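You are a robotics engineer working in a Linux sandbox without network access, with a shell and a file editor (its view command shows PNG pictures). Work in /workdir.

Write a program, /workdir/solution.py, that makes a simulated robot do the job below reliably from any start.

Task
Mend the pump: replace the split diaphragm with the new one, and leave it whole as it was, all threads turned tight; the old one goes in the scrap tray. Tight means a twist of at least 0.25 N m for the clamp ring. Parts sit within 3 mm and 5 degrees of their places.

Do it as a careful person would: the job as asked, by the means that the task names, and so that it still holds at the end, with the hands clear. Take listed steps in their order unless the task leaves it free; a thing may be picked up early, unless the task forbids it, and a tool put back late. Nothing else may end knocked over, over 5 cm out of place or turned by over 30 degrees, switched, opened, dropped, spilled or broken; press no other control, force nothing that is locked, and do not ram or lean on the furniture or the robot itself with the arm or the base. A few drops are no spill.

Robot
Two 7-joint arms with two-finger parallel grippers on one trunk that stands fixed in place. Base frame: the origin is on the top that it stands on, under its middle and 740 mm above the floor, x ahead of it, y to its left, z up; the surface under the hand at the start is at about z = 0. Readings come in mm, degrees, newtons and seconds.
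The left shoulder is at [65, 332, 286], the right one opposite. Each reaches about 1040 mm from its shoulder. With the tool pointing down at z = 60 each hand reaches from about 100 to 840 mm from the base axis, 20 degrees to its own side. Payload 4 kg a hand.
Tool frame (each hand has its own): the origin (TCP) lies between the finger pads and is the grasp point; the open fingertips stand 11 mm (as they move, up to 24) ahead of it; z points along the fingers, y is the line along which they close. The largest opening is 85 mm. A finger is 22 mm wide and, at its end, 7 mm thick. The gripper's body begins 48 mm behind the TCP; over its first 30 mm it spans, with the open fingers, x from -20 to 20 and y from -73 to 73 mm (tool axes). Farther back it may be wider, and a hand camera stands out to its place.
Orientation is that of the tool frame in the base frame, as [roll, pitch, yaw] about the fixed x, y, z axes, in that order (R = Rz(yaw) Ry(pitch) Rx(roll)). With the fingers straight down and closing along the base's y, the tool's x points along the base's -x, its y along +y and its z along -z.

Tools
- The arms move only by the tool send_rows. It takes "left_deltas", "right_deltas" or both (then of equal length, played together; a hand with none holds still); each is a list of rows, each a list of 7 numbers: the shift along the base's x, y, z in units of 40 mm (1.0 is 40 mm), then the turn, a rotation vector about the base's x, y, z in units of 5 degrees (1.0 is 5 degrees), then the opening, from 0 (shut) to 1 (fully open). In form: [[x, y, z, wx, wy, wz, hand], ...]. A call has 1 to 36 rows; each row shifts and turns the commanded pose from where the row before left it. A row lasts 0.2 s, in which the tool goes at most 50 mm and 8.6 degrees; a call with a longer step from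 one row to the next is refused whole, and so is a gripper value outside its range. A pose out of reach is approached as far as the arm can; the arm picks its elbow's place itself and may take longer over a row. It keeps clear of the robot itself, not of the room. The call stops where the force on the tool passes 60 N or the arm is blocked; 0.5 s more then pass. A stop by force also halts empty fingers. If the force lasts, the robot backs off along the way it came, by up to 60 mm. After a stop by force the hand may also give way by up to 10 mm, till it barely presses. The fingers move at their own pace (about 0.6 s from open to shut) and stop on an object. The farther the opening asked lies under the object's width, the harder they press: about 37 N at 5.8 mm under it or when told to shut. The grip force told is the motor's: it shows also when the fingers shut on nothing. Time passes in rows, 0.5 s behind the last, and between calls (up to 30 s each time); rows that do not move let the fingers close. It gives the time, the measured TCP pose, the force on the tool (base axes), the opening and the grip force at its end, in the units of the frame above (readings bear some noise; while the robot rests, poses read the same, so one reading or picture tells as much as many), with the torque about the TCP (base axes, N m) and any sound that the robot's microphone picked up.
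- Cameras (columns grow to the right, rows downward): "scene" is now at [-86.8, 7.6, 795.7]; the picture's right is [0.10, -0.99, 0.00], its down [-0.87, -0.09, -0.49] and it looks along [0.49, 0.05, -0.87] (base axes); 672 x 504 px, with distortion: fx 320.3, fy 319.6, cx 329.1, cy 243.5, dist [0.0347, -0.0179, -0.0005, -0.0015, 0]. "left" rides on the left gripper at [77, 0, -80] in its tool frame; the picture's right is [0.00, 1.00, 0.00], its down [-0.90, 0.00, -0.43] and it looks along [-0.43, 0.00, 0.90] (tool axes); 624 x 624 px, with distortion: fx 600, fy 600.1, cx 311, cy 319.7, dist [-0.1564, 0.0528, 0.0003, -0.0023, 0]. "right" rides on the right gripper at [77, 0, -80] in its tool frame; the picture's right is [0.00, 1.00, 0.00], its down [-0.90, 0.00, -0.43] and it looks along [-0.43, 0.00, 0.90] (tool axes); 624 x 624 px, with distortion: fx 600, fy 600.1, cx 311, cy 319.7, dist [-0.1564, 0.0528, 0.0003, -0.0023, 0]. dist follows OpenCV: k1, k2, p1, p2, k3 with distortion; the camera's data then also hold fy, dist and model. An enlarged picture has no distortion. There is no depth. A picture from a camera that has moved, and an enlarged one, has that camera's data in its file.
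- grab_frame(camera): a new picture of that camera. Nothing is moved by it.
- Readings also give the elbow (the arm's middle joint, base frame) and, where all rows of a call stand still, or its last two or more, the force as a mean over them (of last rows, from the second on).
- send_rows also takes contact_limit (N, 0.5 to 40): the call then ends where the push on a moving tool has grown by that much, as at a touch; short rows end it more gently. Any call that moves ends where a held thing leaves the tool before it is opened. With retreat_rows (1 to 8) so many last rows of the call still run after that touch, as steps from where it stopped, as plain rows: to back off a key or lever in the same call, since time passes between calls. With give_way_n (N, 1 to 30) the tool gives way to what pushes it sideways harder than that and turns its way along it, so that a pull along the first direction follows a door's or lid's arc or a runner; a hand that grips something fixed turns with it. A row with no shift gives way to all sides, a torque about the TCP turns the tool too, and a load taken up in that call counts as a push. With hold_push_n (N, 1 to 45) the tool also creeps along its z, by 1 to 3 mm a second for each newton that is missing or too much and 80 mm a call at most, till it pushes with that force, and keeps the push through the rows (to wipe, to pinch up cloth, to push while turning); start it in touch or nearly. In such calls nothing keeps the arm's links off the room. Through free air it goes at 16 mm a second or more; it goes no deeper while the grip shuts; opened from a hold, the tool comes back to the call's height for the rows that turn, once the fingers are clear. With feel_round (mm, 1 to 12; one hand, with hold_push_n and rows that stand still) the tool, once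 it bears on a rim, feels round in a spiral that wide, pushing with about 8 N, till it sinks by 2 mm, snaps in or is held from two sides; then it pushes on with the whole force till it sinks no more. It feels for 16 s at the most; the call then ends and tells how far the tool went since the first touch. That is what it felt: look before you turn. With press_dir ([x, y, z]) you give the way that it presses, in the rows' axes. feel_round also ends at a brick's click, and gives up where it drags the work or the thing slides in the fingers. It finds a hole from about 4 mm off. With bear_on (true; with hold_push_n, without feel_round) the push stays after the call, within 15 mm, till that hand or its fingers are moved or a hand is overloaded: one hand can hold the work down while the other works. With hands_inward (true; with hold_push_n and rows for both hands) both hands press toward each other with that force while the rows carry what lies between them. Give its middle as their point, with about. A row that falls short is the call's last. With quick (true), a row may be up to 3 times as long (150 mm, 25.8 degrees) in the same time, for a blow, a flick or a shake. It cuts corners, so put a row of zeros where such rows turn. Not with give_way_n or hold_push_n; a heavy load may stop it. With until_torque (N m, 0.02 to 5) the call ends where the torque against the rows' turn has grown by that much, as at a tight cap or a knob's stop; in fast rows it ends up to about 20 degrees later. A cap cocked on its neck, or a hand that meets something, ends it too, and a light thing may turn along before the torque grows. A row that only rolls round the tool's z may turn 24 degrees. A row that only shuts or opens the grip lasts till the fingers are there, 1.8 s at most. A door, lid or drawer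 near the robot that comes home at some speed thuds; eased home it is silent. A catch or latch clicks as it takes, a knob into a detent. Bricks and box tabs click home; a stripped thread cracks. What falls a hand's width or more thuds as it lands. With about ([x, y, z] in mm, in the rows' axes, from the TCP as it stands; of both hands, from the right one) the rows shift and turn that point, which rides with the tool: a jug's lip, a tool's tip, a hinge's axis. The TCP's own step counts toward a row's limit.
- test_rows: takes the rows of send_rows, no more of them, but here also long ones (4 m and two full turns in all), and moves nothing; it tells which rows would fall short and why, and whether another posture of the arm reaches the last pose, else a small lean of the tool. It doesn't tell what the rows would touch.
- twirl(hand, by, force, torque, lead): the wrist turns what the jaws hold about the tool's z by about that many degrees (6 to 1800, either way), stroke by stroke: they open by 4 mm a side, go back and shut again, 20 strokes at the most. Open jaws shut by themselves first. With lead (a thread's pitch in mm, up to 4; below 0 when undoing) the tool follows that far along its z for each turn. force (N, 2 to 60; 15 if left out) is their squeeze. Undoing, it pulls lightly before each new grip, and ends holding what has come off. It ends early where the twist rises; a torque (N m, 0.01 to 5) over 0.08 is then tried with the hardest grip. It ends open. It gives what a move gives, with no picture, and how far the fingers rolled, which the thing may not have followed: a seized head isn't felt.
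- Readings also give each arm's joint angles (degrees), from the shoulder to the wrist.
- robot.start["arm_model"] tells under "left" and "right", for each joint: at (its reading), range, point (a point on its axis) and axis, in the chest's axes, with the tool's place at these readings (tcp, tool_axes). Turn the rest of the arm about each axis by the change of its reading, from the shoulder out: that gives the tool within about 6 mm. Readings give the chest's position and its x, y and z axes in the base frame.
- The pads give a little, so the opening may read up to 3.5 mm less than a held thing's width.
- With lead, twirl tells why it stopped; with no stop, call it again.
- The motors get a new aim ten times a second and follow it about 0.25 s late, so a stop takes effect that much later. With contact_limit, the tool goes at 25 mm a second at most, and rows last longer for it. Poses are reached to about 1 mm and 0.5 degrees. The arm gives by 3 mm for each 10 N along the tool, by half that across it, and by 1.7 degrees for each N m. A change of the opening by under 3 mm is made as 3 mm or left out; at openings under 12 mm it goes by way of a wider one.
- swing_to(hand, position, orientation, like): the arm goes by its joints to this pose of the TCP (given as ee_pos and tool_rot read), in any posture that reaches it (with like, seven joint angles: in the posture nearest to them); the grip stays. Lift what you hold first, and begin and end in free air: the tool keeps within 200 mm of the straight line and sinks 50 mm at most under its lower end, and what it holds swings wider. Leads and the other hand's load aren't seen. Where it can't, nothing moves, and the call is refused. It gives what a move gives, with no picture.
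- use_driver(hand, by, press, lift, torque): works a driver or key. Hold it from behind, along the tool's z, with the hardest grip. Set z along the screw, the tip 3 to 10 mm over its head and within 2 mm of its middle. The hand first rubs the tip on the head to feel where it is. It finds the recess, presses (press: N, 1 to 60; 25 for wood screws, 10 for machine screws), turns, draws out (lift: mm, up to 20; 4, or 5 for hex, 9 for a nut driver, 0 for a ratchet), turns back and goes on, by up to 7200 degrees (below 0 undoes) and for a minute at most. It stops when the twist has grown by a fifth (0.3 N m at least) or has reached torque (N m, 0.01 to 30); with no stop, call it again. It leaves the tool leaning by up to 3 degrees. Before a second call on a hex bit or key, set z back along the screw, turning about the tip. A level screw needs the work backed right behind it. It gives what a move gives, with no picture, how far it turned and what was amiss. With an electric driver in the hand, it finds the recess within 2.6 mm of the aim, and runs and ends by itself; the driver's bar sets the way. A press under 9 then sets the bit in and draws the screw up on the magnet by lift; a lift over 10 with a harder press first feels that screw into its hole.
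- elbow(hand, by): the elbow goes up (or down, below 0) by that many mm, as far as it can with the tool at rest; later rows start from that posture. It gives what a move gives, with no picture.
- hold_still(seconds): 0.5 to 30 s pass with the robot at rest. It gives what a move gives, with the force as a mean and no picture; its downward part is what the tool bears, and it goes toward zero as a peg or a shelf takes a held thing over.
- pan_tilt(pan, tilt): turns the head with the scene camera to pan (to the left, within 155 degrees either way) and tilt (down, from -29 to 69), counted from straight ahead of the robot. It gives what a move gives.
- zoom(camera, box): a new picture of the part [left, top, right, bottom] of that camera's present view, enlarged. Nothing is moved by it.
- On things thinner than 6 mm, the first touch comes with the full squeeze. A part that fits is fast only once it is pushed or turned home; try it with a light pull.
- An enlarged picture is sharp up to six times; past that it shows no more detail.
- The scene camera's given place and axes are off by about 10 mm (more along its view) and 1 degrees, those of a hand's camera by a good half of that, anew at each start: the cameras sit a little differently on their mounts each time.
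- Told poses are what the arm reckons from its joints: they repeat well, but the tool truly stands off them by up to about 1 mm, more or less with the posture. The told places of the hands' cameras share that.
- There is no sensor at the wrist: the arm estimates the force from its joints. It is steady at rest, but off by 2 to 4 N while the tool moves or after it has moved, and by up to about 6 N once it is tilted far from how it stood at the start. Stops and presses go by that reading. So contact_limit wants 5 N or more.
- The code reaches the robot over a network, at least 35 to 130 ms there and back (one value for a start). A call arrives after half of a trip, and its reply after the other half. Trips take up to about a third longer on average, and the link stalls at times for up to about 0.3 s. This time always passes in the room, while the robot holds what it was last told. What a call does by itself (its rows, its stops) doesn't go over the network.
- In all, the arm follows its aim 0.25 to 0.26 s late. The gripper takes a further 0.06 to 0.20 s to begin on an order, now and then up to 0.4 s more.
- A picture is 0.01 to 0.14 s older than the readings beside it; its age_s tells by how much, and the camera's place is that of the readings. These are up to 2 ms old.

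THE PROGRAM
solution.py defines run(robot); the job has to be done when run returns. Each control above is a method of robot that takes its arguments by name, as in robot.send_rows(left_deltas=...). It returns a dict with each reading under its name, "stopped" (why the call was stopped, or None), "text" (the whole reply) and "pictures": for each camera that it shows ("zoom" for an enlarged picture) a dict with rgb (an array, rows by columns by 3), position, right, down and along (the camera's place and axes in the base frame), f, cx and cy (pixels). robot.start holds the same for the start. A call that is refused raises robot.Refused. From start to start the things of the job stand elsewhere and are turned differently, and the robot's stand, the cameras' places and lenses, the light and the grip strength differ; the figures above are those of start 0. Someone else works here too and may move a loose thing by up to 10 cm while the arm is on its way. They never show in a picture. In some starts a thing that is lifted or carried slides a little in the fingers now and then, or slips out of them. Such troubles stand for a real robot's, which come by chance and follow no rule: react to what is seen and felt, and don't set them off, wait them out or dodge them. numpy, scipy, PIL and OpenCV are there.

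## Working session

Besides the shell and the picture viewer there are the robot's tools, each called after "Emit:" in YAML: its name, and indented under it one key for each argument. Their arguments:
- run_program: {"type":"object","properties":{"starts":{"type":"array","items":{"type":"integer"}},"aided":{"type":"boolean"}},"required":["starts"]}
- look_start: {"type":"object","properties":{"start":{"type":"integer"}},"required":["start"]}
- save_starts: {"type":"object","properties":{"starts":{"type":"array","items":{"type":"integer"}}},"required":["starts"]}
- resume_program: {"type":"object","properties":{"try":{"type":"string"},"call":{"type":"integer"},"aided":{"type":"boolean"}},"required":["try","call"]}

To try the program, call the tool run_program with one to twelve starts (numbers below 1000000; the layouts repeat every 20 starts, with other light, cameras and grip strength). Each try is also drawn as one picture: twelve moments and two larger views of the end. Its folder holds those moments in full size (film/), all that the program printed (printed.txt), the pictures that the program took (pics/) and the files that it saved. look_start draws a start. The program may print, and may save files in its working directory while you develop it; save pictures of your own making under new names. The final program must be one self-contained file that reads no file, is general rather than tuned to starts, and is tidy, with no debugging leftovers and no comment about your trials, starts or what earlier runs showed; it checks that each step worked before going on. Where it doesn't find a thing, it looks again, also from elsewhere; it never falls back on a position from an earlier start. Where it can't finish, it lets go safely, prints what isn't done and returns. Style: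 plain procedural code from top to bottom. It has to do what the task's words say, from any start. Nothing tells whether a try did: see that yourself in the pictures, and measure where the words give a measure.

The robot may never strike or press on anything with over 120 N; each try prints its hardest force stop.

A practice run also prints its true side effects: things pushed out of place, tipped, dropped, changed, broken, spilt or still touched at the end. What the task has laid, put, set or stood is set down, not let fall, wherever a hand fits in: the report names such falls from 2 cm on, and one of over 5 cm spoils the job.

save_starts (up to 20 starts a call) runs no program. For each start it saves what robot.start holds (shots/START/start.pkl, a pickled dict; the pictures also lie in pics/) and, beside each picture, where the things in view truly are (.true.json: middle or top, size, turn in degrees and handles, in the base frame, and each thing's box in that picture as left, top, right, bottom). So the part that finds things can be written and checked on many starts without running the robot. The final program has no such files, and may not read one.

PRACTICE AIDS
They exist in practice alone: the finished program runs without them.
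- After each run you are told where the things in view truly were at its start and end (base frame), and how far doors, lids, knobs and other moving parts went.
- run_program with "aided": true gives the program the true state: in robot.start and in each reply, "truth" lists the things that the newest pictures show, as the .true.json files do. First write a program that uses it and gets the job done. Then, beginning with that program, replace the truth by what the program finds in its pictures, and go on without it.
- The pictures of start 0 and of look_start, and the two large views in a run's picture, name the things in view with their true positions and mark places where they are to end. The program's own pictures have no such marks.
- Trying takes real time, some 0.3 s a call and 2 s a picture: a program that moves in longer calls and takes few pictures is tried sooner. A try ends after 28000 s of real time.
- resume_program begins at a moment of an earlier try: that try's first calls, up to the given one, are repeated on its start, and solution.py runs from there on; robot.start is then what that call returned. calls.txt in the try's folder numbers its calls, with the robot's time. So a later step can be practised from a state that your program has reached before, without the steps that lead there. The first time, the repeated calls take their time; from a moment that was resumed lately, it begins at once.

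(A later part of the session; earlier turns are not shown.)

Emit:
run_program:
  starts: [508,509,514,515,516,517,518,519]
  aided: true

```text
start 508: the program ran to its end; ended at 488 s after 314 calls; force stops 0; side effects: none; picture: runs/050_start508/film.png
truly, at the start (base frame, mm): new diaphragm middle [408.0, -165.0, 10.0], turned -68.0 degrees; pump head middle [270.0, -150.0, 123.0], turned -90.0 degrees; clamp ring middle [270.0, -150.0, 101.0], turned -90.0 degrees; scrap tray inside top [300.0, 120.0, 4.0], turned -90.0 degrees; pump leaflet middle [568.0, -210.0, 133.0], turned -88.0 degrees
truly, at the end (base frame, mm): pump head middle [270.0, -150.0, 123.0], turned -91.0 degrees; clamp ring middle [270.0, -150.0, 101.0], turned 17.0 degrees; split diaphragm middle [299.0, 124.0, 14.0], turned -72.0 degrees; scrap tray inside top [300.0, 123.0, 4.0], turned -88.0 degrees; pump leaflet middle [568.0, -210.0, 133.0], turned -88.0 degrees; scrap tray middle [300.0, 123.0, 13.0], turned -88.0 degrees
The pump is mended; the clamp ring was tightened with 0.89 N m.
calls 314 pics 36 clock 487.7 real 603

start 509: the program ran to its end; ended at 517 s after 343 calls; force stops 0; side effects: none; picture: runs/050_start509/film.png
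truly, at the start (base frame, mm): new diaphragm middle [136.0, -181.0, 10.0], turned 61.0 degrees; pump head middle [270.0, -150.0, 123.0], turned -90.0 degrees; clamp ring middle [270.0, -150.0, 101.0], turned -90.0 degrees; scrap tray inside top [300.0, 120.0, 4.0], turned -90.0 degrees; pump leaflet middle [519.0, -46.0, 133.0], turned -79.0 degrees; scrap tray middle [300.0, 120.0, 13.0], turned -90.0 degrees
truly, at the end (base frame, mm): pump head middle [270.0, -150.0, 123.0], turned -91.0 degrees; clamp ring middle [270.0, -150.0, 101.0], turned 17.0 degrees; split diaphragm middle [300.0, 118.0, 14.0], turned -129.0 degrees; scrap tray inside top [300.0, 120.0, 4.0], turned -90.0 degrees; pump leaflet middle [519.0, -46.0, 133.0], turned -79.0 degrees; scrap tray middle [300.0, 120.0, 13.0], turned -90.0 degrees
The pump is mended; the clamp ring was tightened with 0.71 N m.
calls 343 pics 38 clock 516.8 real 614

start 514: the program ran to its end; ended at 515 s after 342 calls; force stops 0; side effects: none; picture: runs/050_start514/film.png
truly, at the start (base frame, mm): new diaphragm middle [351.0, -284.0, 10.0], turned 42.0 degrees; pump head middle [270.0, -150.0, 123.0], turned -90.0 degrees; clamp ring middle [270.0, -150.0, 101.0], turned -90.0 degrees; scrap tray inside top [300.0, 120.0, 4.0], turned -90.0 degrees; pump leaflet middle [530.0, -26.0, 133.0], turned -96.0 degrees; scrap tray middle [300.0, 120.0, 13.0], turned -90.0 degrees
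truly, at the end (base frame, mm): pump head middle [270.0, -150.0, 123.0], turned -90.0 degrees; clamp ring middle [270.0, -150.0, 101.0], turned -38.0 degrees; split diaphragm middle [302.0, 122.0, 14.0], turned -73.0 degrees; scrap tray inside top [300.0, 121.0, 4.0], turned -90.0 degrees; pump leaflet middle [530.0, -26.0, 133.0], turned -96.0 degrees; scrap tray middle [300.0, 121.0, 13.0], turned -90.0 degrees; fuse block middle [325.0, 688.0, 9.0], turned -90.0 degrees
The pump is mended; the clamp ring was tightened with 1.12 N m.
calls 342 pics 36 clock 514.9 real 622

start 515: the program ran to its end; ended at 510 s after 320 calls; force stops 0; side effects: none; picture: runs/050_start515/film.png
truly, at the start (base frame, mm): new diaphragm middle [266.0, -322.0, 10.0], turned 105.0 degrees; pump head middle [368.0, -269.0, 123.0], turned -45.0 degrees; clamp ring middle [368.0, -269.0, 101.0], turned -45.0 degrees; scrap tray inside top [198.0, -57.0, 4.0], turned -45.0 degrees; pump leaflet middle [535.0, -168.0, 133.0], turned -58.0 degrees
truly, at the end (base frame, mm): pump head middle [368.0, -269.0, 123.0], turned -45.0 degrees; clamp ring middle [368.0, -269.0, 101.0], turned 42.0 degrees; split diaphragm middle [199.0, -56.0, 14.0], turned -40.0 degrees; scrap tray inside top [198.0, -57.0, 4.0], turned -45.0 degrees; pump leaflet middle [535.0, -168.0, 133.0], turned -58.0 degrees; scrap tray middle [198.0, -57.0, 13.0], turned -45.0 degrees
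The pump is mended; the clamp ring was tightened with 1.16 N m.
calls 320 pics 35 clock 509.9 real 598

start 516: the program ran to its end; ended at 488 s after 309 calls; force stops 0; side effects: none; picture: runs/050_start516/film.png
truly, at the start (base frame, mm): new diaphragm middle [430.0, -425.0, 10.0], turned -30.0 degrees; pump head middle [438.0, -269.0, 123.0], turned -45.0 degrees; clamp ring middle [438.0, -269.0, 101.0], turned -45.0 degrees; scrap tray inside top [269.0, -57.0, 4.0], turned -45.0 degrees; pump leaflet middle [574.0, -53.0, 133.0], turned -43.0 degrees; scrap tray middle [269.0, -57.0, 13.0], turned -45.0 degrees
truly, at the end (base frame, mm): pump head middle [438.0, -269.0, 123.0], turned -45.0 degrees; clamp ring middle [438.0, -269.0, 101.0], turned 62.0 degrees; split diaphragm middle [271.0, -56.0, 14.0], turned -51.0 degrees; scrap tray inside top [269.0, -57.0, 4.0], turned -45.0 degrees; pump leaflet middle [574.0, -53.0, 133.0], turned -43.0 degrees; scrap tray middle [269.0, -57.0, 13.0], turned -45.0 degrees
The pump is mended; the clamp ring was tightened with 0.76 N m.
calls 309 pics 36 clock 488.3 real 606

start 517: the program ran to its end; ended at 517 s after 347 calls; force stops 0; side effects: none; picture: runs/050_start517/film.png
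truly, at the start (base frame, mm): new diaphragm middle [274.0, -25.0, 10.0], turned 134.0 degrees; pump head middle [270.0, -150.0, 123.0], turned -90.0 degrees; clamp ring middle [270.0, -150.0, 101.0], turned -90.0 degrees; scrap tray inside top [300.0, 120.0, 4.0], turned -90.0 degrees; pump leaflet middle [544.0, -43.0, 133.0], turned -89.0 degrees; scrap tray middle [300.0, 120.0, 13.0], turned -90.0 degrees
truly, at the end (base frame, mm): pump head middle [271.0, -150.0, 123.0], turned -90.0 degrees; clamp ring middle [270.0, -150.0, 101.0], turned -26.0 degrees; split diaphragm middle [302.0, 118.0, 14.0], turned -117.0 degrees; scrap tray inside top [301.0, 119.0, 4.0], turned -90.0 degrees; pump leaflet middle [544.0, -43.0, 133.0], turned -89.0 degrees; scrap tray middle [301.0, 119.0, 13.0], turned -90.0 degrees
The pump is mended; the clamp ring was tightened with 0.75 N m.
calls 347 pics 38 clock 516.9 real 612

start 518: the program ran to its end; ended at 524 s after 328 calls; force stops 0; side effects: none; picture: runs/050_start518/film.png
truly, at the start (base frame, mm): new diaphragm middle [421.0, -221.0, 10.0], turned 50.0 degrees; pump head middle [332.0, -163.0, 123.0], turned -45.0 degrees; clamp ring middle [332.0, -163.0, 101.0], turned -45.0 degrees; scrap tray inside top [163.0, 49.0, 4.0], turned -45.0 degrees; pump leaflet middle [552.0, -65.0, 133.0], turned -49.0 degrees
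truly, at the end (base frame, mm): new diaphragm middle [332.0, -162.0, 98.0], turned 77.0 degrees; pump head middle [332.0, -163.0, 123.0], turned -44.0 degrees; clamp ring middle [332.0, -163.0, 101.0], turned 69.0 degrees; split diaphragm middle [164.0, 49.0, 14.0], turned -134.0 degrees; scrap tray inside top [163.0, 50.0, 4.0], turned -45.0 degrees; pump leaflet middle [552.0, -65.0, 133.0], turned -49.0 degrees; scrap tray middle [163.0, 50.0, 13.0], turned -45.0 degrees
The pump is mended; the clamp ring was tightened with 1.00 N m.
calls 328 pics 36 clock 523.5 real 630

start 519: the program ran to its end; ended at 567 s after 363 calls; force stops 0; side effects: none; picture: runs/050_start519/film.png
truly, at the start (base frame, mm): new diaphragm middle [336.0, -155.0, 10.0], turned -42.0 degrees; pump head middle [220.0, -100.0, 123.0], turned -90.0 degrees; clamp ring middle [220.0, -100.0, 101.0], turned -90.0 degrees; scrap tray inside top [250.0, 170.0, 4.0], turned -90.0 degrees; pump leaflet middle [500.0, 17.0, 133.0], turned -92.0 degrees
truly, at the end (base frame, mm): new diaphragm middle [221.0, -100.0, 98.0], turned -19.0 degrees; pump head middle [221.0, -100.0, 123.0], turned -90.0 degrees; clamp ring middle [220.0, -100.0, 101.0], turned -28.0 degrees; split diaphragm middle [252.0, 170.0, 14.0], turned -116.0 degrees; scrap tray inside top [250.0, 170.0, 4.0], turned -90.0 degrees; pump leaflet middle [500.0, 17.0, 133.0], turned -92.0 degrees; scrap tray middle [250.0, 170.0, 13.0], turned -90.0 degrees; fuse block middle [275.0, 738.0, 9.0], turned -90.0 degrees
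The pump is mended; the clamp ring was tightened with 0.72 N m.
calls 363 pics 36 clock 566.5 real 664
```

```bash
cd /workdir; ./build.sh f_job.py; for d in runs/050_start*; do echo "== $d"; grep -E "dev shift|come_down|tray route|locate s|lower split|set_down|!" $d/dev.txt | sed -E 's/ +/ /g; s/ j \[.*//' | awk '/dev shift/{p=1} p' | cut -c1-150; done
```

```text
1602 ../solution.py
== runs/050_start508
[dev shift] [ 44.9 -85.1]
[134|14] come_down_beside_tray [235.6 55.6 69.1 -46.6 0.1] goal [343.8 36.7 69.1 -46.6 0.1] tray [344. 36.5 0. ] pump [ 269.9 -147.8]
[135|14] find_route tray route z 69.10000000000001 least 69.1 from [235.6 55.6 69.1 -46.6 0.1] load foot [235.3 55.8 36.8]
[137|14] lower split diaphragm True foot [ 73.7 184.1 -0.2] F [-0.5 1. 1.5] at [-0.3 -0.2]
[139|14] set_down True pose [343.8 36.7 36.1 -46.6 0.1]
[148|16] locate scrap tray [298.8 124.8 0. ] tilt 0 fit 0.97 m0.0 | err [-1.2 1.8 0. ] spin 0.2 T tilt 0 z 0.0 yaw -88.0
[152|17] locate split diaphragm [343.9 35.6 4. ] tilt 0 fit 1.00 m0.0 | err [-1.1 0.6 4. ] spin 0.0 T tilt 0 z 0.0 yaw -76.0
[159|17] find_route tray route z 69.30155459496135 least 69.3 from [343.9 35.6 56. -91.4 0. ] load foot [343.8 34.9 24.3]
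[161|17] lower split diaphragm True foot [ 28.4 272.8 8.1] F [-0.1 1.3 2.5] at [-0.3 0.2]
[163|17] set_down True pose [298.7 125.1 36.3 -86.6 0.1]
[168|18] locate scrap tray [298.8 125.4 0. ] tilt 0 fit 0.97 m0.0 | err [-1.2 2.4 0. ] spin -0.2 T tilt 0 z 0.0 yaw -88.0
[172|19] locate split diaphragm [297.1 126.8 4. ] tilt 0 fit 1.00 m0.0 | err [-1.9 2.8 -0. ] spin 0.0 T tilt 0 z 4.0 yaw -72.0
== runs/050_start509
[dev shift] [39.1 66.9]
[130|14] come_down_beside_tray [319. 78.5 68.5 -74.1 0.1] goal [326. 187. 68.5 -74.1 0.1] tray [338.1 186.9 -0. ] pump [ 268.8 -149.9]
[131|14] find_route tray route z 68.50081093208888 least 68.5 from [319. 78.5 68.5 -74.1 0.1] load foot [319.2 78.6 36.9]
[134|14] lower split diaphragm True foot [ 57.2 337.5 25.6] F [ 0.7 -1.4 1.2] at [-0.1 0.8]
[135|14] set_down False pose [326. 187. 35.5 -74.1 0.1]
[139|14] lower split diaphragm True foot [-78.5 219.1 0.1] F [-0.3 0.3 -0.9] at [ 0.3 -0.8]
[141|14] set_down True pose [ 190.1 70.2 31.5 -109.5 0.1]
[150|16] locate scrap tray [298.9 119.5 -0. ] tilt 0 fit 0.99 m0.0 | err [-1.1 -0.5 -0. ] spin -0.1 T tilt 0 z 0.0 yaw -90.0
[154|17] locate split diaphragm [189.6 69.8 0. ] tilt 0 fit 1.00 m0.0 | err [-1.4 0.8 0. ] spin 0.0 T tilt 0 z 0.0 yaw -152.0
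[163|17] come_down_beside_tray [195.5 81.9 68.8 -42.3 -0.3] goal [299.4 119.1 68.8 -42.3 -0.3] tray [298.9 119.5 -0. ] pump [ 268.8 -149.9]
[164|17] find_route tray route z 68.8 least 68.8 from [195.5 81.9 68.8 -42.3 -0.3] load foot [195.3 81.8 37. ]
[166|17] lower split diaphragm True foot [ 30.4 269.1 4. ] F [ 0.4 -1.3 2.1] at [ 0.2 -0.4]
[168|17] set_down True pose [299.4 119.1 35.8 -42.3 -0.3]
[173|18] locate scrap tray [299.3 119.7 -0. ] tilt 0 fit 1.00 m0.0 | err [-0.7 -0.3 -0. ] spin -0.0 T tilt 0 z 0.0 yaw -90.0
[177|19] locate split diaphragm [298.6 118.6 4. ] tilt 0 fit 0.99 m0.0 | err [-1.4 0.6 -0. ] spin 0.0 T tilt 0 z 4.0 yaw -129.0
== runs/050_start514
[dev shift] [16.3 54.2]
[131|14] come_down_beside_tray [298.5 65.9 68.7 63.5 -0.1] goal [317.7 174.4 68.7 63.5 -0.1] tray [317.6 174.2 0. ] pump [ 270.4 -149.8]
[132|14] find_route tray route z 68.70233486605268 least 68.7 from [298.5 65.9 68.7 63.5 -0.1] load foot [298.6 65.4 36.8]
[135|14] lower split diaphragm True foot [ 47.5 324.4 25.6] F [-0.7 1.3 1.3] at [0.4 0.2]
[136|14] set_down False pose [317.7 174.4 35.7 63.5 -0.1]
[140|14] lower split diaphragm True foot [-80.2 269.8 0.1] F [-1.2 1.3 1.7] at [0.3 0.1]
[142|14] set_down True pose [190. 120.1 31.7 74.5 -0.1]
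[151|16] locate scrap tray [301. 121.5 0. ] tilt 0 fit 0.96 m0.0 | err [1. 0.5 0. ] spin -0.4 T tilt 0 z 0.0 yaw -90.0
[155|17] locate split diaphragm [189.9 119.1 -0. ] tilt 0 fit 1.00 m0.0 | err [-0.1 -0.9 -0. ] spin 0.0 T tilt 0 z 0.0 yaw -61.0
[164|17] come_down_beside_tray [191. 121.5 69. 62.5 0.1] goal [301. 121.5 69. 62.5 0.1] tray [301. 121.5 0. ] pump [ 270.4 -149.8]
[165|17] find_route tray route z 69.0 least 69.0 from [191. 121.5 69. 62.5 0.1] load foot [190.8 121. 37.1]
[167|17] lower split diaphragm True foot [ 30.9 271.1 3.8] F [-2.6 -0.9 1.3] at [ 0.4 -0.2]
[169|17] set_down True pose [301. 121.5 36. 62.5 0.1]
[174|18] locate scrap tray [300.1 121.3 0. ] tilt 0 fit 0.96 m0.0 | err [0.1 0.3 0. ] spin 0.8 T tilt 0 z 0.0 yaw -90.0
[178|19] locate split diaphragm [301.2 120.7 4. ] tilt 0 fit 1.00 m0.0 | err [-0.8 -1.3 -0. ] spin 0.0 T tilt 0 z 4.0 yaw -73.0
== runs/050_start515
[dev shift] [26.2 63.7]
[132|14] come_down_beside_tray [279.7 -87.2 68.9 19.8 0.2] goal [224.7 8.1 68.9 19.8 0.2] tray [224.7 8.1 0. ] pump [ 368. -268.6]
[133|14] find_route tray route z 68.9 least 68.9 from [279.7 -87.2 68.9 19.8 0.2] load foot [279.7 -87.1 36.2]
[135|14] lower split diaphragm True foot [-143.8 277.1 25. ] F [1. 2.5 0.9] at [-0.4 0.4]
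[136|14] set_down False pose [224.7 8.1 35.9 19.8 0.2]
[140|14] lower split diaphragm True foot [-78.1 128.4 2.7] F [1. 3.3 0.6] at [ 0. -0.1]
[142|14] set_down True pose [ 290. -140. 31.9 -4.5 0.2]
[151|16] locate scrap tray [199.1 -56. 0. ] tilt 0 fit 0.95 m0.0 | err [1.1 1. 0. ] spin -0.0 T tilt 0 z 0.0 yaw -45.0
[155|17] locate split diaphragm [ 289.1 -140.7 0. ] tilt 0 fit 1.00 m0.0 | err [ 0.1 -0.7 0. ] spin 0.0 T tilt 0 z 0.0 yaw -63.0
[164|17] come_down_beside_tray [ 283.4 -126.7 69.1 64.1 0.4] goal [199.1 -56. 69.1 64.1 0.4] tray [199.1 -56. 0. ] pump [ 368. -268.6]
[165|17] find_route tray route z 69.1 least 69.1 from [ 283.4 -126.7 69.1 64.1 0.4] load foot [ 283.8 -127.1 37.2]
[167|17] lower split diaphragm True foot [-169.2 212.1 3.6] F [1.7 1.9 2.6] at [-0.3 -0.5]
[169|17] set_down True pose [199.1 -56. 36.1 64.1 0.4]
[174|18] locate scrap tray [198.7 -56.6 0. ] tilt 0 fit 1.00 m0.0 | err [0.7 0.4 0. ] spin -0.6 T tilt 0 z 0.0 yaw -45.0
[178|19] locate split diaphragm [198.6 -56.8 4. ] tilt 0 fit 1.00 m0.0 | err [-0.4 -0.8 -0. ] spin 0.0 T tilt 0 z 4.0 yaw -40.0
== runs/050_start516
[dev shift] [ 58.7 -11.8]
[128|14] come_down_beside_tray [ 381.8 -163.4 68.9 45.2 0. ] goal [327. -67.9 68.9 45.2 0. ] tray [326.8 -68.2 0. ] pump [ 438.4 -268.7]
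[129|14] find_route tray route z 68.9 least 68.9 from [ 381.8 -163.4 68.9 45.2 0. ] load foot [ 381.6 -163.6 36.9]
[132|14] lower split diaphragm True foot [-111.9 200.8 26. ] F [-0.3 1.3 1.5] at [-0.1 0.1]
[133|14] set_down False pose [327. -67.9 35.9 45.2 0. ]
[138|14] lower split diaphragm True foot [-108.1 -221.1 -0.1] F [-0.7 0.1 1.7] at [0.4 0.1]
[140|14] set_down True pose [ 330.3 -490.2 31.9 -30.8 0. ]
[149|16] locate scrap tray [269.3 -56.5 0. ] tilt 0 fit 1.00 m0.0 | err [0.3 0.5 0. ] spin -0.6 T tilt 0 z 0.0 yaw -45.0
[153|17] locate split diaphragm [ 329.8 -489.5 -0. ] tilt 0 fit 1.00 m0.0 | err [-1.2 0.5 -0. ] spin 0.0 T tilt 0 z 0.0 yaw -90.0
[162|17] come_down_beside_tray [ 288.4 -164.9 69. 8.4 0.2] goal [269.5 -56.5 69. 8.4 0.2] tray [269.3 -56.5 0. ] pump [ 438.4 -268.7]
[163|17] find_route tray route z 69.00022431743596 least 69.0 from [ 288.4 -164.9 69. 8.4 0.2] load foot [ 288.2 -165. 36.5]
[165|17] lower split diaphragm True foot [-168.5 212.4 4.2] F [-0.9 -0.4 1. ] at [0.5 0.2]
[167|17] set_down True pose [269.5 -56.5 36. 8.4 0.2]
[172|18] locate scrap tray [269.1 -56.4 0. ] tilt 0 fit 0.99 m0.0 | err [0.1 0.6 0. ] spin -0.6 T tilt 0 z 0.0 yaw -45.0
[176|19] locate split diaphragm [270.4 -56.5 4. ] tilt 0 fit 1.00 m0.0 | err [-0.6 -0.5 -0. ] spin 0.0 T tilt 0 z 4.0 yaw -51.0
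== runs/050_start517
[dev shift] [ 54.4 -24.8]
[132|14] come_down_beside_tray [259. 39.9 68.8 -39.3 0.2] goal [353.9 95.3 68.8 -39.3 0.2] tray [354.3 94.9 -0. ] pump [ 270.5 -150. ]
[133|14] find_route tray route z 68.800176298118 least 68.8 from [259. 39.9 68.8 -39.3 0.2] load foot [259. 39.6 36. ]
[136|14] lower split diaphragm True foot [ 84.8 244.3 25.7] F [0.9 0.9 1.2] at [ 0.8 -0.6]
[137|14] set_down False pose [353.9 95.3 35.8 -39.3 0.2]
[141|14] lower split diaphragm True foot [-60.3 219.5 -0.3] F [ 1.3 0.2 -1.2] at [ 0.2 -0.5]
[143|14] set_down True pose [209.7 70.5 31.8 -61. 0.2]
[152|16] locate scrap tray [301.3 118.5 0. ] tilt 0 fit 0.99 m0.0 | err [ 0.3 -0.5 0. ] spin 0.5 T tilt 0 z 0.0 yaw -90.0
[156|17] locate split diaphragm [209.7 69.1 -0. ] tilt 0 fit 1.00 m0.0 | err [-0.3 -0.9 -0. ] spin 0.0 T tilt 0 z 0.0 yaw -91.0
[163|17] find_route tray route z 69.00070295692417 least 69.0 from [209.7 69.1 52. -15.9 0. ] load foot [209.8 68.9 20.5]
[165|17] lower split diaphragm True foot [ 31.7 267.8 4. ] F [0.2 0.3 1. ] at [ 0.8 -0.6]
[167|17] set_down True pose [301.6 118.2 36. -42.1 -0. ]
[172|18] locate scrap tray [300.7 118.2 0. ] tilt 0 fit 0.97 m0.0 | err [-0.3 -0.8 0. ] spin 0.4 T tilt 0 z 0.0 yaw -90.0
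[176|19] locate split diaphragm [301.9 117.7 4. ] tilt 0 fit 1.00 m0.0 | err [-0.1 -0.3 -0. ] spin 0.0 T tilt 0 z 4.0 yaw -117.0
== runs/050_start518
[dev shift] [37.3 0.9]
[132|14] come_down_beside_tray [284.7 -20.2 69. 25.5 -0. ] goal [200.5 50.6 69. 25.5 -0. ] tray [200.4 50.5 -0. ] pump [ 332.3 -162.5]
[133|14] find_route tray route z 69.0 least 69.0 from [284.7 -20.2 69. 25.5 -0. ] load foot [284.4 -21.1 37.1]
[135|14] lower split diaphragm True foot [-132.6 212.5 24.3] F [ 1.2 -1.5 0.9] at [-0.5 -0.4]
[136|14] set_down False pose [200.5 50.6 36. 25.5 -0. ]
[140|14] lower split diaphragm True foot [ 97.9 -257.6 -0.2] F [-0.3 -0.8 -0.9] at [ 0.2 -0.2]
[142|14] set_down True pose [ 430.1 -420.1 32. -58.6 -0. ]
[151|16] locate scrap tray [162.7 49.2 0. ] tilt 0 fit 0.95 m0.0 | err [-0.3 -0.8 0. ] spin -0.9 T tilt 0 z 0.0 yaw -45.0
[155|17] locate split diaphragm [ 429.5 -420. 0. ] tilt 0 fit 1.00 m0.0 | err [-0.5 0. 0. ] spin 0.0 T tilt 0 z 0.0 yaw -134.0
[164|17] come_down_beside_tray [181.8 -59.1 68.9 -14.4 0.3] goal [163.1 49.1 68.9 -14.4 0.3] tray [162.7 49.2 0. ] pump [ 332.3 -162.5]
[165|17] find_route tray route z 68.9 least 68.9 from [181.8 -59.1 68.9 -14.4 0.3] load foot [181.2 -59.1 36.9]
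[167|17] lower split diaphragm True foot [-169.4 211.6 4.1] F [-0.6 0. 2.2] at [ 0.3 -0.1]
[169|17] set_down True pose [163.1 49.1 35.9 -14.4 0.3]
[174|18] locate scrap tray [162.2 49.2 0. ] tilt 0 fit 0.92 m0.0 | err [-0.8 -0.8 0. ] spin 0.2 T tilt 0 z 0.0 yaw -45.0
[178|19] locate split diaphragm [163.7 48. 4. ] tilt 0 fit 1.00 m0.0 | err [-0.3 -1. -0. ] spin 0.0 T tilt 0 z 4.0 yaw -134.0
== runs/050_start519
[dev shift] [ 38.8 -26.8]
[132|14] come_down_beside_tray [185.7 105.5 69.2 64.8 -0.3] goal [289. 143.1 69.2 64.8 -0.3] tray [289.1 143.2 0. ] pump [ 219.9 -101.2]
[133|14] find_route tray route z 69.20013556620218 least 69.2 from [185.7 105.5 69.2 64.8 -0.3] load foot [185.9 105.7 36.8]
[136|14] lower split diaphragm True foot [ 69.1 245. 26. ] F [ 3.7 2.1 -1.8] at [-0.2 0.6]
[137|14] set_down False pose [289. 143.1 36.2 64.8 -0.3]
[142|14] lower split diaphragm True foot [ 140.3 -309.4 -0.1] F [ 0.7 0.3 -0.1] at [ 0.3 -0.5]
[144|14] set_down True pose [ 359.9 -410. 32.2 -14.8 -0.3]
[153|16] locate scrap tray [250.1 169.2 0. ] tilt 0 fit 0.86 m0.0 | err [ 0.1 -1.8 0. ] spin -0.4 T tilt 0 z 0.0 yaw -90.0
[157|17] locate split diaphragm [ 359.5 -409.8 0. ] tilt 0 fit 1.00 m0.0 | err [-1.5 1.2 0. ] spin 0.0 T tilt 0 z 0.0 yaw -164.0
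[166|17] come_down_beside_tray [305.1 73.9 68.9 24.7 0.1] goal [250.2 169.2 68.9 24.7 0.1] tray [250.1 169.2 0. ] pump [ 219.9 -101.2]
[167|17] find_route tray route z 68.9007473858349 least 68.9 from [305.1 73.9 68.9 24.7 0.1] load foot [305.4 73.7 37.8]
[169|17] lower split diaphragm True foot [ 30.7 270.4 4.2] F [1.8 1.2 0.6] at [ 0.7 -0.1]
[171|17] set_down True pose [250.2 169.2 35.9 24.7 0.1]
[176|18] locate scrap tray [250.8 169.9 0. ] tilt 0 fit 0.91 m0.0 | err [ 0.8 -0.1 0. ] spin -0.2 T tilt 0 z 0.0 yaw -90.0
[180|19] locate split diaphragm [251. 168.3 4. ] tilt 0 fit 1.00 m0.0 | err [-1. -1.7 -0. ] spin 0.0 T tilt 0 z 4.0 yaw -116.0
```

```bash
cd /workdir; ./build.sh f_job.py; cp solution.py final_v2.py; diff final_v1.py solution.py; grep -nE "DEV|pickle|open\(|truth|print\(" solution.py; python3 -m pyflakes solution.py 2>&1 | head; awk 'length>140' solution.py | wc -l
```

```text
1602 ../solution.py
42c42
< TRAY_FLOOR = 4
---
> TRAY_FLOOR, BESIDE_TRAY = 4, 110
700c700
< def find_route(robot, goal, least_height=0):
---
> def find_route(robot, goal, least_height=0, cleared=()):
703c703,704
<     How near it may pass the robot's own body is left to the robot, if there is no wider way.
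---
>     cleared names things that the least height is known to clear. How near the route may pass
>     the robot's own body is left to the robot, if there is no wider way.
712c713
<     for skip in ([], [SELF]):
---
>     for skip in (cleared, [*cleared, SELF]):
723c724
< def travel(robot, goal, least_height=0):
---
> def travel(robot, goal, **way):
725c726
<     route = find_route(robot, goal, least_height)
---
>     route = find_route(robot, goal, **way)
1073,1074c1074,1075
<     """The view from the pose; None if the hand can't get there or loses its load on the way."""
<     if pose is not None and not arm['held'] and abs(reading('joint angles')[2]) > 55:
---
>     """The view from the pose; None if the hand can't get there."""
>     if pose is not None and abs(reading('joint angles')[2]) > 55:
1166c1167
<     if not arm['held'] and arm['opening'] < 85:
---
>     if arm['opening'] < 85:
1269a1271,1272
>     if found['marks'] < 0.4:  # the outline alone tells little of the spin
>         found['turn'] = found['turn'] * about_z(spin_of(turn) - spin_of(found['turn']))
1274c1277
< def set_down(robot, pose, level):
---
> def set_down(robot, pose, level, **way):
1279c1282
<     if not travel(robot, raised(pose, 20)):
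---
>     if not travel(robot, raised(pose, 20), **way):
1323a1327,1338
> def come_down_beside_tray(robot, goal):
>     """Sink to the goal's height outside the tray, at a place with a level way from there to the goal."""
>     def cost(pose):
>         room = hand_room(np.linspace(pose, goal, 6), arm['gap'], [TRAY, SELF]).min()
>         return distance(pose, arm['aim']) / 10 + 3 * max(12 - room, 0)
> 
>     poses = [np.r_[parts[TRAY]['foot'][:2] + BESIDE_TRAY * unit(way), goal[2:]] for way in range(0, 360, 10)]
>     pose = easiest(robot, poses, arm['gap'], [TRAY], cost, back=0)
>     if pose is not None:
>         travel(robot, pose)
> 
> 
1325,1328c1340
<     """Lay the load on the tray's floor. Returns whether it was laid there."""
<     locate(robot, TRAY)
<     if not arm['held']:
<         return False
---
>     """Bring the load in low over the tray's rim and lay it on the floor. Returns whether it was laid there."""
1337c1349,1352
<     return set_down(robot, pose, TRAY_FLOOR)
---
>     over_rim = max(pose[2] - TRAY_FLOOR, finger_depth(pose[4])) + PARTS[TRAY]['height'] + 11
>     if distance(arm['aim'], tray['foot']) > BESIDE_TRAY:
>         come_down_beside_tray(robot, np.r_[pose[:2], over_rim, pose[3:]])
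>     return still_held() and set_down(robot, pose, TRAY_FLOOR, least_height=over_rim, cleared=[TRAY])
1497a1513
>         locate(robot, TRAY)
169:def footprint(view, pixels, height):
183:            place, sides, _ = footprint(view, pixels, 125)
278:        place, sides, angle = footprint(view, pixels, PARTS[name]['height'] / 2)
1569:            print(f'Trying again: {trouble}.')
1594:            print(f'Stopped: {trouble}. Not done:', '; '.join(entry[0] for entry in steps[number:]) + '.')
1597:        print(f"The pump is mended; the {RING} was tightened with {world['twist']:.2f} N m.")
1602:            print(f'The hand is not clear: {trouble}.')
python3.13: No module named pyflakes
0
```

Emit:
run_program:
  starts: [2000,2001,2002,2003,2004,2005,2006,2007,2008,2009,2010,2011]

```text
start 2000: the program ran to its end; ended at 475 s after 286 calls; force stops 0; side effects: none; picture: runs/051_start2000/film.png
truly, at the start (base frame, mm): new diaphragm middle [320.0, -156.0, 10.0], turned -177.0 degrees; pump head middle [320.0, 100.0, 123.0], turned -90.0 degrees; clamp ring middle [320.0, 100.0, 101.0], turned -90.0 degrees; scrap tray inside top [350.0, 370.0, 4.0], turned -90.0 degrees; pump leaflet middle [517.0, 11.0, 133.0], turned -106.0 degrees; scrap tray middle [350.0, 370.0, 13.0], turned -90.0 degrees
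truly, at the end (base frame, mm): pump head middle [320.0, 101.0, 123.0], turned -90.0 degrees; clamp ring middle [320.0, 100.0, 101.0], turned 28.0 degrees; split diaphragm middle [352.0, 372.0, 14.0], turned -83.0 degrees; scrap tray inside top [350.0, 370.0, 4.0], turned -90.0 degrees; pump leaflet middle [517.0, 11.0, 133.0], turned -106.0 degrees; scrap tray middle [350.0, 370.0, 13.0], turned -90.0 degrees
The pump is mended; the clamp ring was tightened with 0.93 N m.

start 2001: the program ran to its end; ended at 472 s after 299 calls; force stops 0; side effects: none; picture: runs/051_start2001/film.png
truly, at the start (base frame, mm): new diaphragm middle [537.0, -424.0, 10.0], turned 16.0 degrees; pump head middle [403.0, -233.0, 123.0], turned -45.0 degrees; clamp ring middle [403.0, -233.0, 101.0], turned -45.0 degrees; scrap tray inside top [233.0, -21.0, 4.0], turned -45.0 degrees; pump leaflet middle [500.0, -30.0, 133.0], turned -40.0 degrees; scrap tray middle [233.0, -21.0, 13.0], turned -45.0 degrees
truly, at the end (base frame, mm): pump head middle [403.0, -234.0, 123.0], turned -45.0 degrees; clamp ring middle [403.0, -233.0, 101.0], turned 67.0 degrees; split diaphragm middle [233.0, -21.0, 14.0], turned -44.0 degrees; scrap tray inside top [233.0, -21.0, 4.0], turned -45.0 degrees; pump leaflet middle [500.0, -30.0, 133.0], turned -40.0 degrees; scrap tray middle [233.0, -21.0, 13.0], turned -45.0 degrees
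The pump is mended; the clamp ring was tightened with 0.66 N m.

start 2002: the program ran to its end; ended at 485 s after 285 calls; force stops 0; side effects: none; picture: runs/051_start2002/film.png
truly, at the start (base frame, mm): new diaphragm middle [488.0, -369.0, 10.0], turned -27.0 degrees; pump head middle [332.0, -233.0, 123.0], turned -45.0 degrees; clamp ring middle [332.0, -233.0, 101.0], turned -45.0 degrees; scrap tray inside top [163.0, -21.0, 4.0], turned -45.0 degrees; pump leaflet middle [558.0, -123.0, 133.0], turned -43.0 degrees
truly, at the end (base frame, mm): pump head middle [333.0, -234.0, 123.0], turned -45.0 degrees; clamp ring middle [332.0, -233.0, 101.0], turned 69.0 degrees; split diaphragm middle [163.0, -21.0, 14.0], turned -32.0 degrees; scrap tray inside top [163.0, -21.0, 4.0], turned -45.0 degrees; pump leaflet middle [558.0, -123.0, 133.0], turned -43.0 degrees; scrap tray middle [163.0, -21.0, 13.0], turned -45.0 degrees
The pump is mended; the clamp ring was tightened with 0.90 N m.

start 2003: the program ran to its end; ended at 463 s after 286 calls; force stops 0; side effects: none; picture: runs/051_start2003/film.png
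truly, at the start (base frame, mm): new diaphragm middle [142.0, -170.0, 10.0], turned 120.0 degrees; pump head middle [270.0, -150.0, 123.0], turned -90.0 degrees; clamp ring middle [270.0, -150.0, 101.0], turned -90.0 degrees; scrap tray inside top [300.0, 120.0, 4.0], turned -90.0 degrees; pump leaflet middle [500.0, -229.0, 133.0], turned -98.0 degrees; scrap tray middle [300.0, 120.0, 13.0], turned -90.0 degrees
truly, at the end (base frame, mm): pump head middle [270.0, -150.0, 123.0], turned -91.0 degrees; clamp ring middle [270.0, -150.0, 101.0], turned 14.0 degrees; split diaphragm middle [299.0, 121.0, 14.0], turned -72.0 degrees; scrap tray inside top [300.0, 120.0, 4.0], turned -90.0 degrees; pump leaflet middle [500.0, -229.0, 133.0], turned -98.0 degrees; scrap tray middle [300.0, 120.0, 13.0], turned -90.0 degrees
The pump is mended; the clamp ring was tightened with 0.74 N m.

start 2004: the program ran to its end; ended at 483 s after 305 calls; force stops 0; side effects: none; picture: runs/051_start2004/film.png
truly, at the start (base frame, mm): new diaphragm middle [257.0, -627.0, 10.0], turned 109.0 degrees; pump head middle [220.0, -500.0, 123.0], turned -90.0 degrees; clamp ring middle [220.0, -500.0, 101.0], turned -90.0 degrees; scrap tray inside top [250.0, -230.0, 4.0], turned -90.0 degrees; pump leaflet middle [485.0, -568.0, 133.0], turned -93.0 degrees
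truly, at the end (base frame, mm): pump head middle [220.0, -500.0, 123.0], turned -90.0 degrees; clamp ring middle [220.0, -500.0, 101.0], turned 24.0 degrees; split diaphragm middle [249.0, -230.0, 14.0], turned -16.0 degrees; scrap tray inside top [250.0, -230.0, 4.0], turned -90.0 degrees; pump leaflet middle [485.0, -568.0, 133.0], turned -93.0 degrees; scrap tray middle [250.0, -230.0, 13.0], turned -90.0 degrees; fuse block middle [275.0, 338.0, 9.0], turned -90.0 degrees
The pump is mended; the clamp ring was tightened with 1.09 N m.

start 2005: the program ran to its end; ended at 588 s after 368 calls; force stops 0; side effects: none; picture: runs/051_start2005/film.png
truly, at the start (base frame, mm): new diaphragm middle [389.0, -280.0, 10.0], turned -83.0 degrees; pump head middle [332.0, -163.0, 123.0], turned -45.0 degrees; clamp ring middle [332.0, -163.0, 101.0], turned -45.0 degrees; scrap tray inside top [163.0, 49.0, 4.0], turned -45.0 degrees; pump leaflet middle [595.0, -69.0, 133.0], turned -60.0 degrees
truly, at the end (base frame, mm): new diaphragm middle [333.0, -163.0, 98.0], turned -63.0 degrees; pump head middle [332.0, -163.0, 123.0], turned -45.0 degrees; clamp ring middle [332.0, -163.0, 101.0], turned 59.0 degrees; split diaphragm middle [163.0, 49.0, 14.0], turned -44.0 degrees; scrap tray inside top [163.0, 49.0, 4.0], turned -45.0 degrees; pump leaflet middle [595.0, -69.0, 133.0], turned -60.0 degrees; scrap tray middle [163.0, 49.0, 13.0], turned -45.0 degrees
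The pump is mended; the clamp ring was tightened with 0.80 N m.

start 2006: the program ran to its end; ended at 511 s after 331 calls; force stops 0; side effects: none; picture: runs/051_start2006/film.png
truly, at the start (base frame, mm): new diaphragm middle [627.0, 426.0, 10.0], turned 64.0 degrees; pump head middle [481.0, 509.0, 123.0], turned 45.0 degrees; clamp ring middle [481.0, 509.0, 101.0], turned 45.0 degrees; scrap tray inside top [269.0, 339.0, 4.0], turned 45.0 degrees; pump leaflet middle [405.0, 689.0, 133.0], turned 48.0 degrees; scrap tray middle [269.0, 339.0, 13.0], turned 45.0 degrees
truly, at the end (base frame, mm): pump head middle [481.0, 510.0, 123.0], turned 45.0 degrees; clamp ring middle [481.0, 509.0, 101.0], turned 158.0 degrees; split diaphragm middle [270.0, 339.0, 14.0], turned 17.0 degrees; scrap tray inside top [269.0, 339.0, 4.0], turned 45.0 degrees; pump leaflet middle [405.0, 689.0, 133.0], turned 48.0 degrees; scrap tray middle [269.0, 339.0, 13.0], turned 45.0 degrees
The pump is mended; the clamp ring was tightened with 0.77 N m.

start 2007: the program ran to its end; ended at 478 s after 289 calls; force stops 0; side effects: none; picture: runs/051_start2007/film.png
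truly, at the start (base frame, mm): new diaphragm middle [398.0, -155.0, 10.0], turned -89.0 degrees; pump head middle [438.0, -269.0, 123.0], turned -45.0 degrees; clamp ring middle [438.0, -269.0, 101.0], turned -45.0 degrees; scrap tray inside top [269.0, -57.0, 4.0], turned -45.0 degrees; pump leaflet middle [619.0, -82.0, 133.0], turned -50.0 degrees; scrap tray middle [269.0, -57.0, 13.0], turned -45.0 degrees
truly, at the end (base frame, mm): pump head middle [438.0, -269.0, 123.0], turned -45.0 degrees; clamp ring middle [438.0, -269.0, 101.0], turned 61.0 degrees; split diaphragm middle [270.0, -55.0, 14.0], turned 0.0 degrees; scrap tray inside top [269.0, -56.0, 4.0], turned -45.0 degrees; pump leaflet middle [619.0, -82.0, 133.0], turned -50.0 degrees; scrap tray middle [269.0, -56.0, 13.0], turned -45.0 degrees
The pump is mended; the clamp ring was tightened with 1.06 N m.

start 2008: the program ran to its end; ended at 457 s after 285 calls; force stops 0; side effects: none; picture: runs/051_start2008/film.png
truly, at the start (base frame, mm): new diaphragm middle [408.0, -165.0, 10.0], turned -68.0 degrees; pump head middle [270.0, -150.0, 123.0], turned -90.0 degrees; clamp ring middle [270.0, -150.0, 101.0], turned -90.0 degrees; scrap tray inside top [300.0, 120.0, 4.0], turned -90.0 degrees; pump leaflet middle [568.0, -210.0, 133.0], turned -88.0 degrees
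truly, at the end (base frame, mm): pump head middle [269.0, -150.0, 123.0], turned -90.0 degrees; clamp ring middle [270.0, -150.0, 101.0], turned 15.0 degrees; split diaphragm middle [300.0, 120.0, 14.0], turned -73.0 degrees; scrap tray inside top [300.0, 120.0, 4.0], turned -90.0 degrees; pump leaflet middle [568.0, -210.0, 133.0], turned -88.0 degrees; scrap tray middle [300.0, 120.0, 13.0], turned -90.0 degrees
The pump is mended; the clamp ring was tightened with 0.92 N m.

start 2009: the program ran to its end; ended at 450 s after 290 calls; force stops 0; side effects: none; picture: runs/051_start2009/film.png
truly, at the start (base frame, mm): new diaphragm middle [136.0, -181.0, 10.0], turned 61.0 degrees; pump head middle [270.0, -150.0, 123.0], turned -90.0 degrees; clamp ring middle [270.0, -150.0, 101.0], turned -90.0 degrees; scrap tray inside top [300.0, 120.0, 4.0], turned -90.0 degrees; pump leaflet middle [519.0, -46.0, 133.0], turned -79.0 degrees; scrap tray middle [300.0, 120.0, 13.0], turned -90.0 degrees
truly, at the end (base frame, mm): pump head middle [270.0, -150.0, 123.0], turned -90.0 degrees; clamp ring middle [270.0, -150.0, 101.0], turned 20.0 degrees; split diaphragm middle [299.0, 120.0, 14.0], turned -72.0 degrees; scrap tray inside top [300.0, 120.0, 4.0], turned -90.0 degrees; pump leaflet middle [519.0, -46.0, 133.0], turned -79.0 degrees; scrap tray middle [300.0, 120.0, 13.0], turned -90.0 degrees
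The pump is mended; the clamp ring was tightened with 0.74 N m.

start 2010: the program ran to its end; ended at 469 s after 284 calls; force stops 0; side effects: none; picture: runs/051_start2010/film.png
truly, at the start (base frame, mm): new diaphragm middle [240.0, -89.0, 10.0], turned 113.0 degrees; pump head middle [270.0, 50.0, 123.0], turned -90.0 degrees; clamp ring middle [270.0, 50.0, 101.0], turned -90.0 degrees; scrap tray inside top [300.0, 320.0, 4.0], turned -90.0 degrees; pump leaflet middle [498.0, 151.0, 133.0], turned -83.0 degrees; scrap tray middle [300.0, 320.0, 13.0], turned -90.0 degrees
truly, at the end (base frame, mm): pump head middle [269.0, 50.0, 123.0], turned -90.0 degrees; clamp ring middle [270.0, 50.0, 101.0], turned -7.0 degrees; split diaphragm middle [311.0, 295.0, 14.0], turned -84.0 degrees; scrap tray inside top [300.0, 320.0, 4.0], turned -90.0 degrees; pump leaflet middle [498.0, 151.0, 133.0], turned -83.0 degrees; scrap tray middle [300.0, 320.0, 13.0], turned -90.0 degrees
The pump is mended; the clamp ring was tightened with 1.03 N m.

start 2011: the program ran to its end; ended at 492 s after 284 calls; force stops 0; side effects: none; picture: runs/051_start2011/film.png
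truly, at the start (base frame, mm): new diaphragm middle [286.0, -243.0, 10.0], turned 57.0 degrees; pump head middle [220.0, -100.0, 123.0], turned -90.0 degrees; clamp ring middle [220.0, -100.0, 101.0], turned -90.0 degrees; scrap tray inside top [250.0, 170.0, 4.0], turned -90.0 degrees; pump leaflet middle [471.0, 3.0, 133.0], turned -77.0 degrees; scrap tray middle [250.0, 170.0, 13.0], turned -90.0 degrees
truly, at the end (base frame, mm): pump head middle [220.0, -100.0, 123.0], turned -90.0 degrees; clamp ring middle [220.0, -100.0, 101.0], turned 23.0 degrees; split diaphragm middle [251.0, 170.0, 14.0], turned -56.0 degrees; scrap tray inside top [250.0, 170.0, 4.0], turned -90.0 degrees; pump leaflet middle [471.0, 3.0, 133.0], turned -77.0 degrees; scrap tray middle [250.0, 170.0, 13.0], turned -90.0 degrees
The pump is mended; the clamp ring was tightened with 0.94 N m.
```

```bash
cd /workdir; python3 verify.py runs/051_start*; cp v/a.png v/ver.png; for d in runs/051_start*; do echo "$d pics $(ls $d/pics/*.png | wc -l) thuds? calls $(wc -l < $d/calls.txt)"; done; python3 mont.py v/b.png 10 180 $(ls runs/051_start2005/pics/*t.png | tail -n +10);  python3 mont.py v/c.png 10 180 $(ls runs/051_start2006/pics/*t.png | tail -n +10) $(ls runs/051_start2004/pics/*t.png | tail -n +10)
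```

```text
2000 block turn after - before 0.6 deg spot radius 10.25 -> 10.25 pics 117 199 222
2001 block turn after - before 0.4 deg spot radius 10.70 -> 10.70 pics 120 198 221
2002 block turn after - before 0.4 deg spot radius 11.72 -> 11.71 pics 115 190 213
2003 block turn after - before -0.1 deg spot radius 11.19 -> 11.17 pics 117 197 220
2004 block turn after - before 0.1 deg spot radius 9.85 -> 9.84 pics 117 192 214
2005 block turn after - before -0.2 deg spot radius 10.21 -> 10.22 pics 114 284 309
2006 block turn after - before -0.8 deg spot radius 10.57 -> 10.57 pics 115 252 275
2007 block turn after - before 1.1 deg spot radius 10.61 -> 10.61 pics 120 203 226
2008 block turn after - before 2.5 deg spot radius 10.70 -> 10.71 pics 117 195 218
2009 block turn after - before 0.2 deg spot radius 10.37 -> 10.37 pics 117 195 218
2010 block turn after - before 0.5 deg spot radius 11.20 -> 11.20 pics 118 198 220
2011 block turn after - before -0.1 deg spot radius 10.74 -> 10.75 pics 118 196 219
runs/051_start2000 pics 37 thuds? calls 286
runs/051_start2001 pics 36 thuds? calls 299
runs/051_start2002 pics 36 thuds? calls 285
runs/051_start2003 pics 36 thuds? calls 286
runs/051_start2004 pics 35 thuds? calls 305
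runs/051_start2005 pics 50 thuds? calls 368
runs/051_start2006 pics 37 thuds? calls 331
runs/051_start2007 pics 35 thuds? calls 289
runs/051_start2008 pics 36 thuds? calls 285
runs/051_start2009 pics 36 thuds? calls 290
runs/051_start2010 pics 36 thuds? calls 284
runs/051_start2011 pics 36 thuds? calls 284
```

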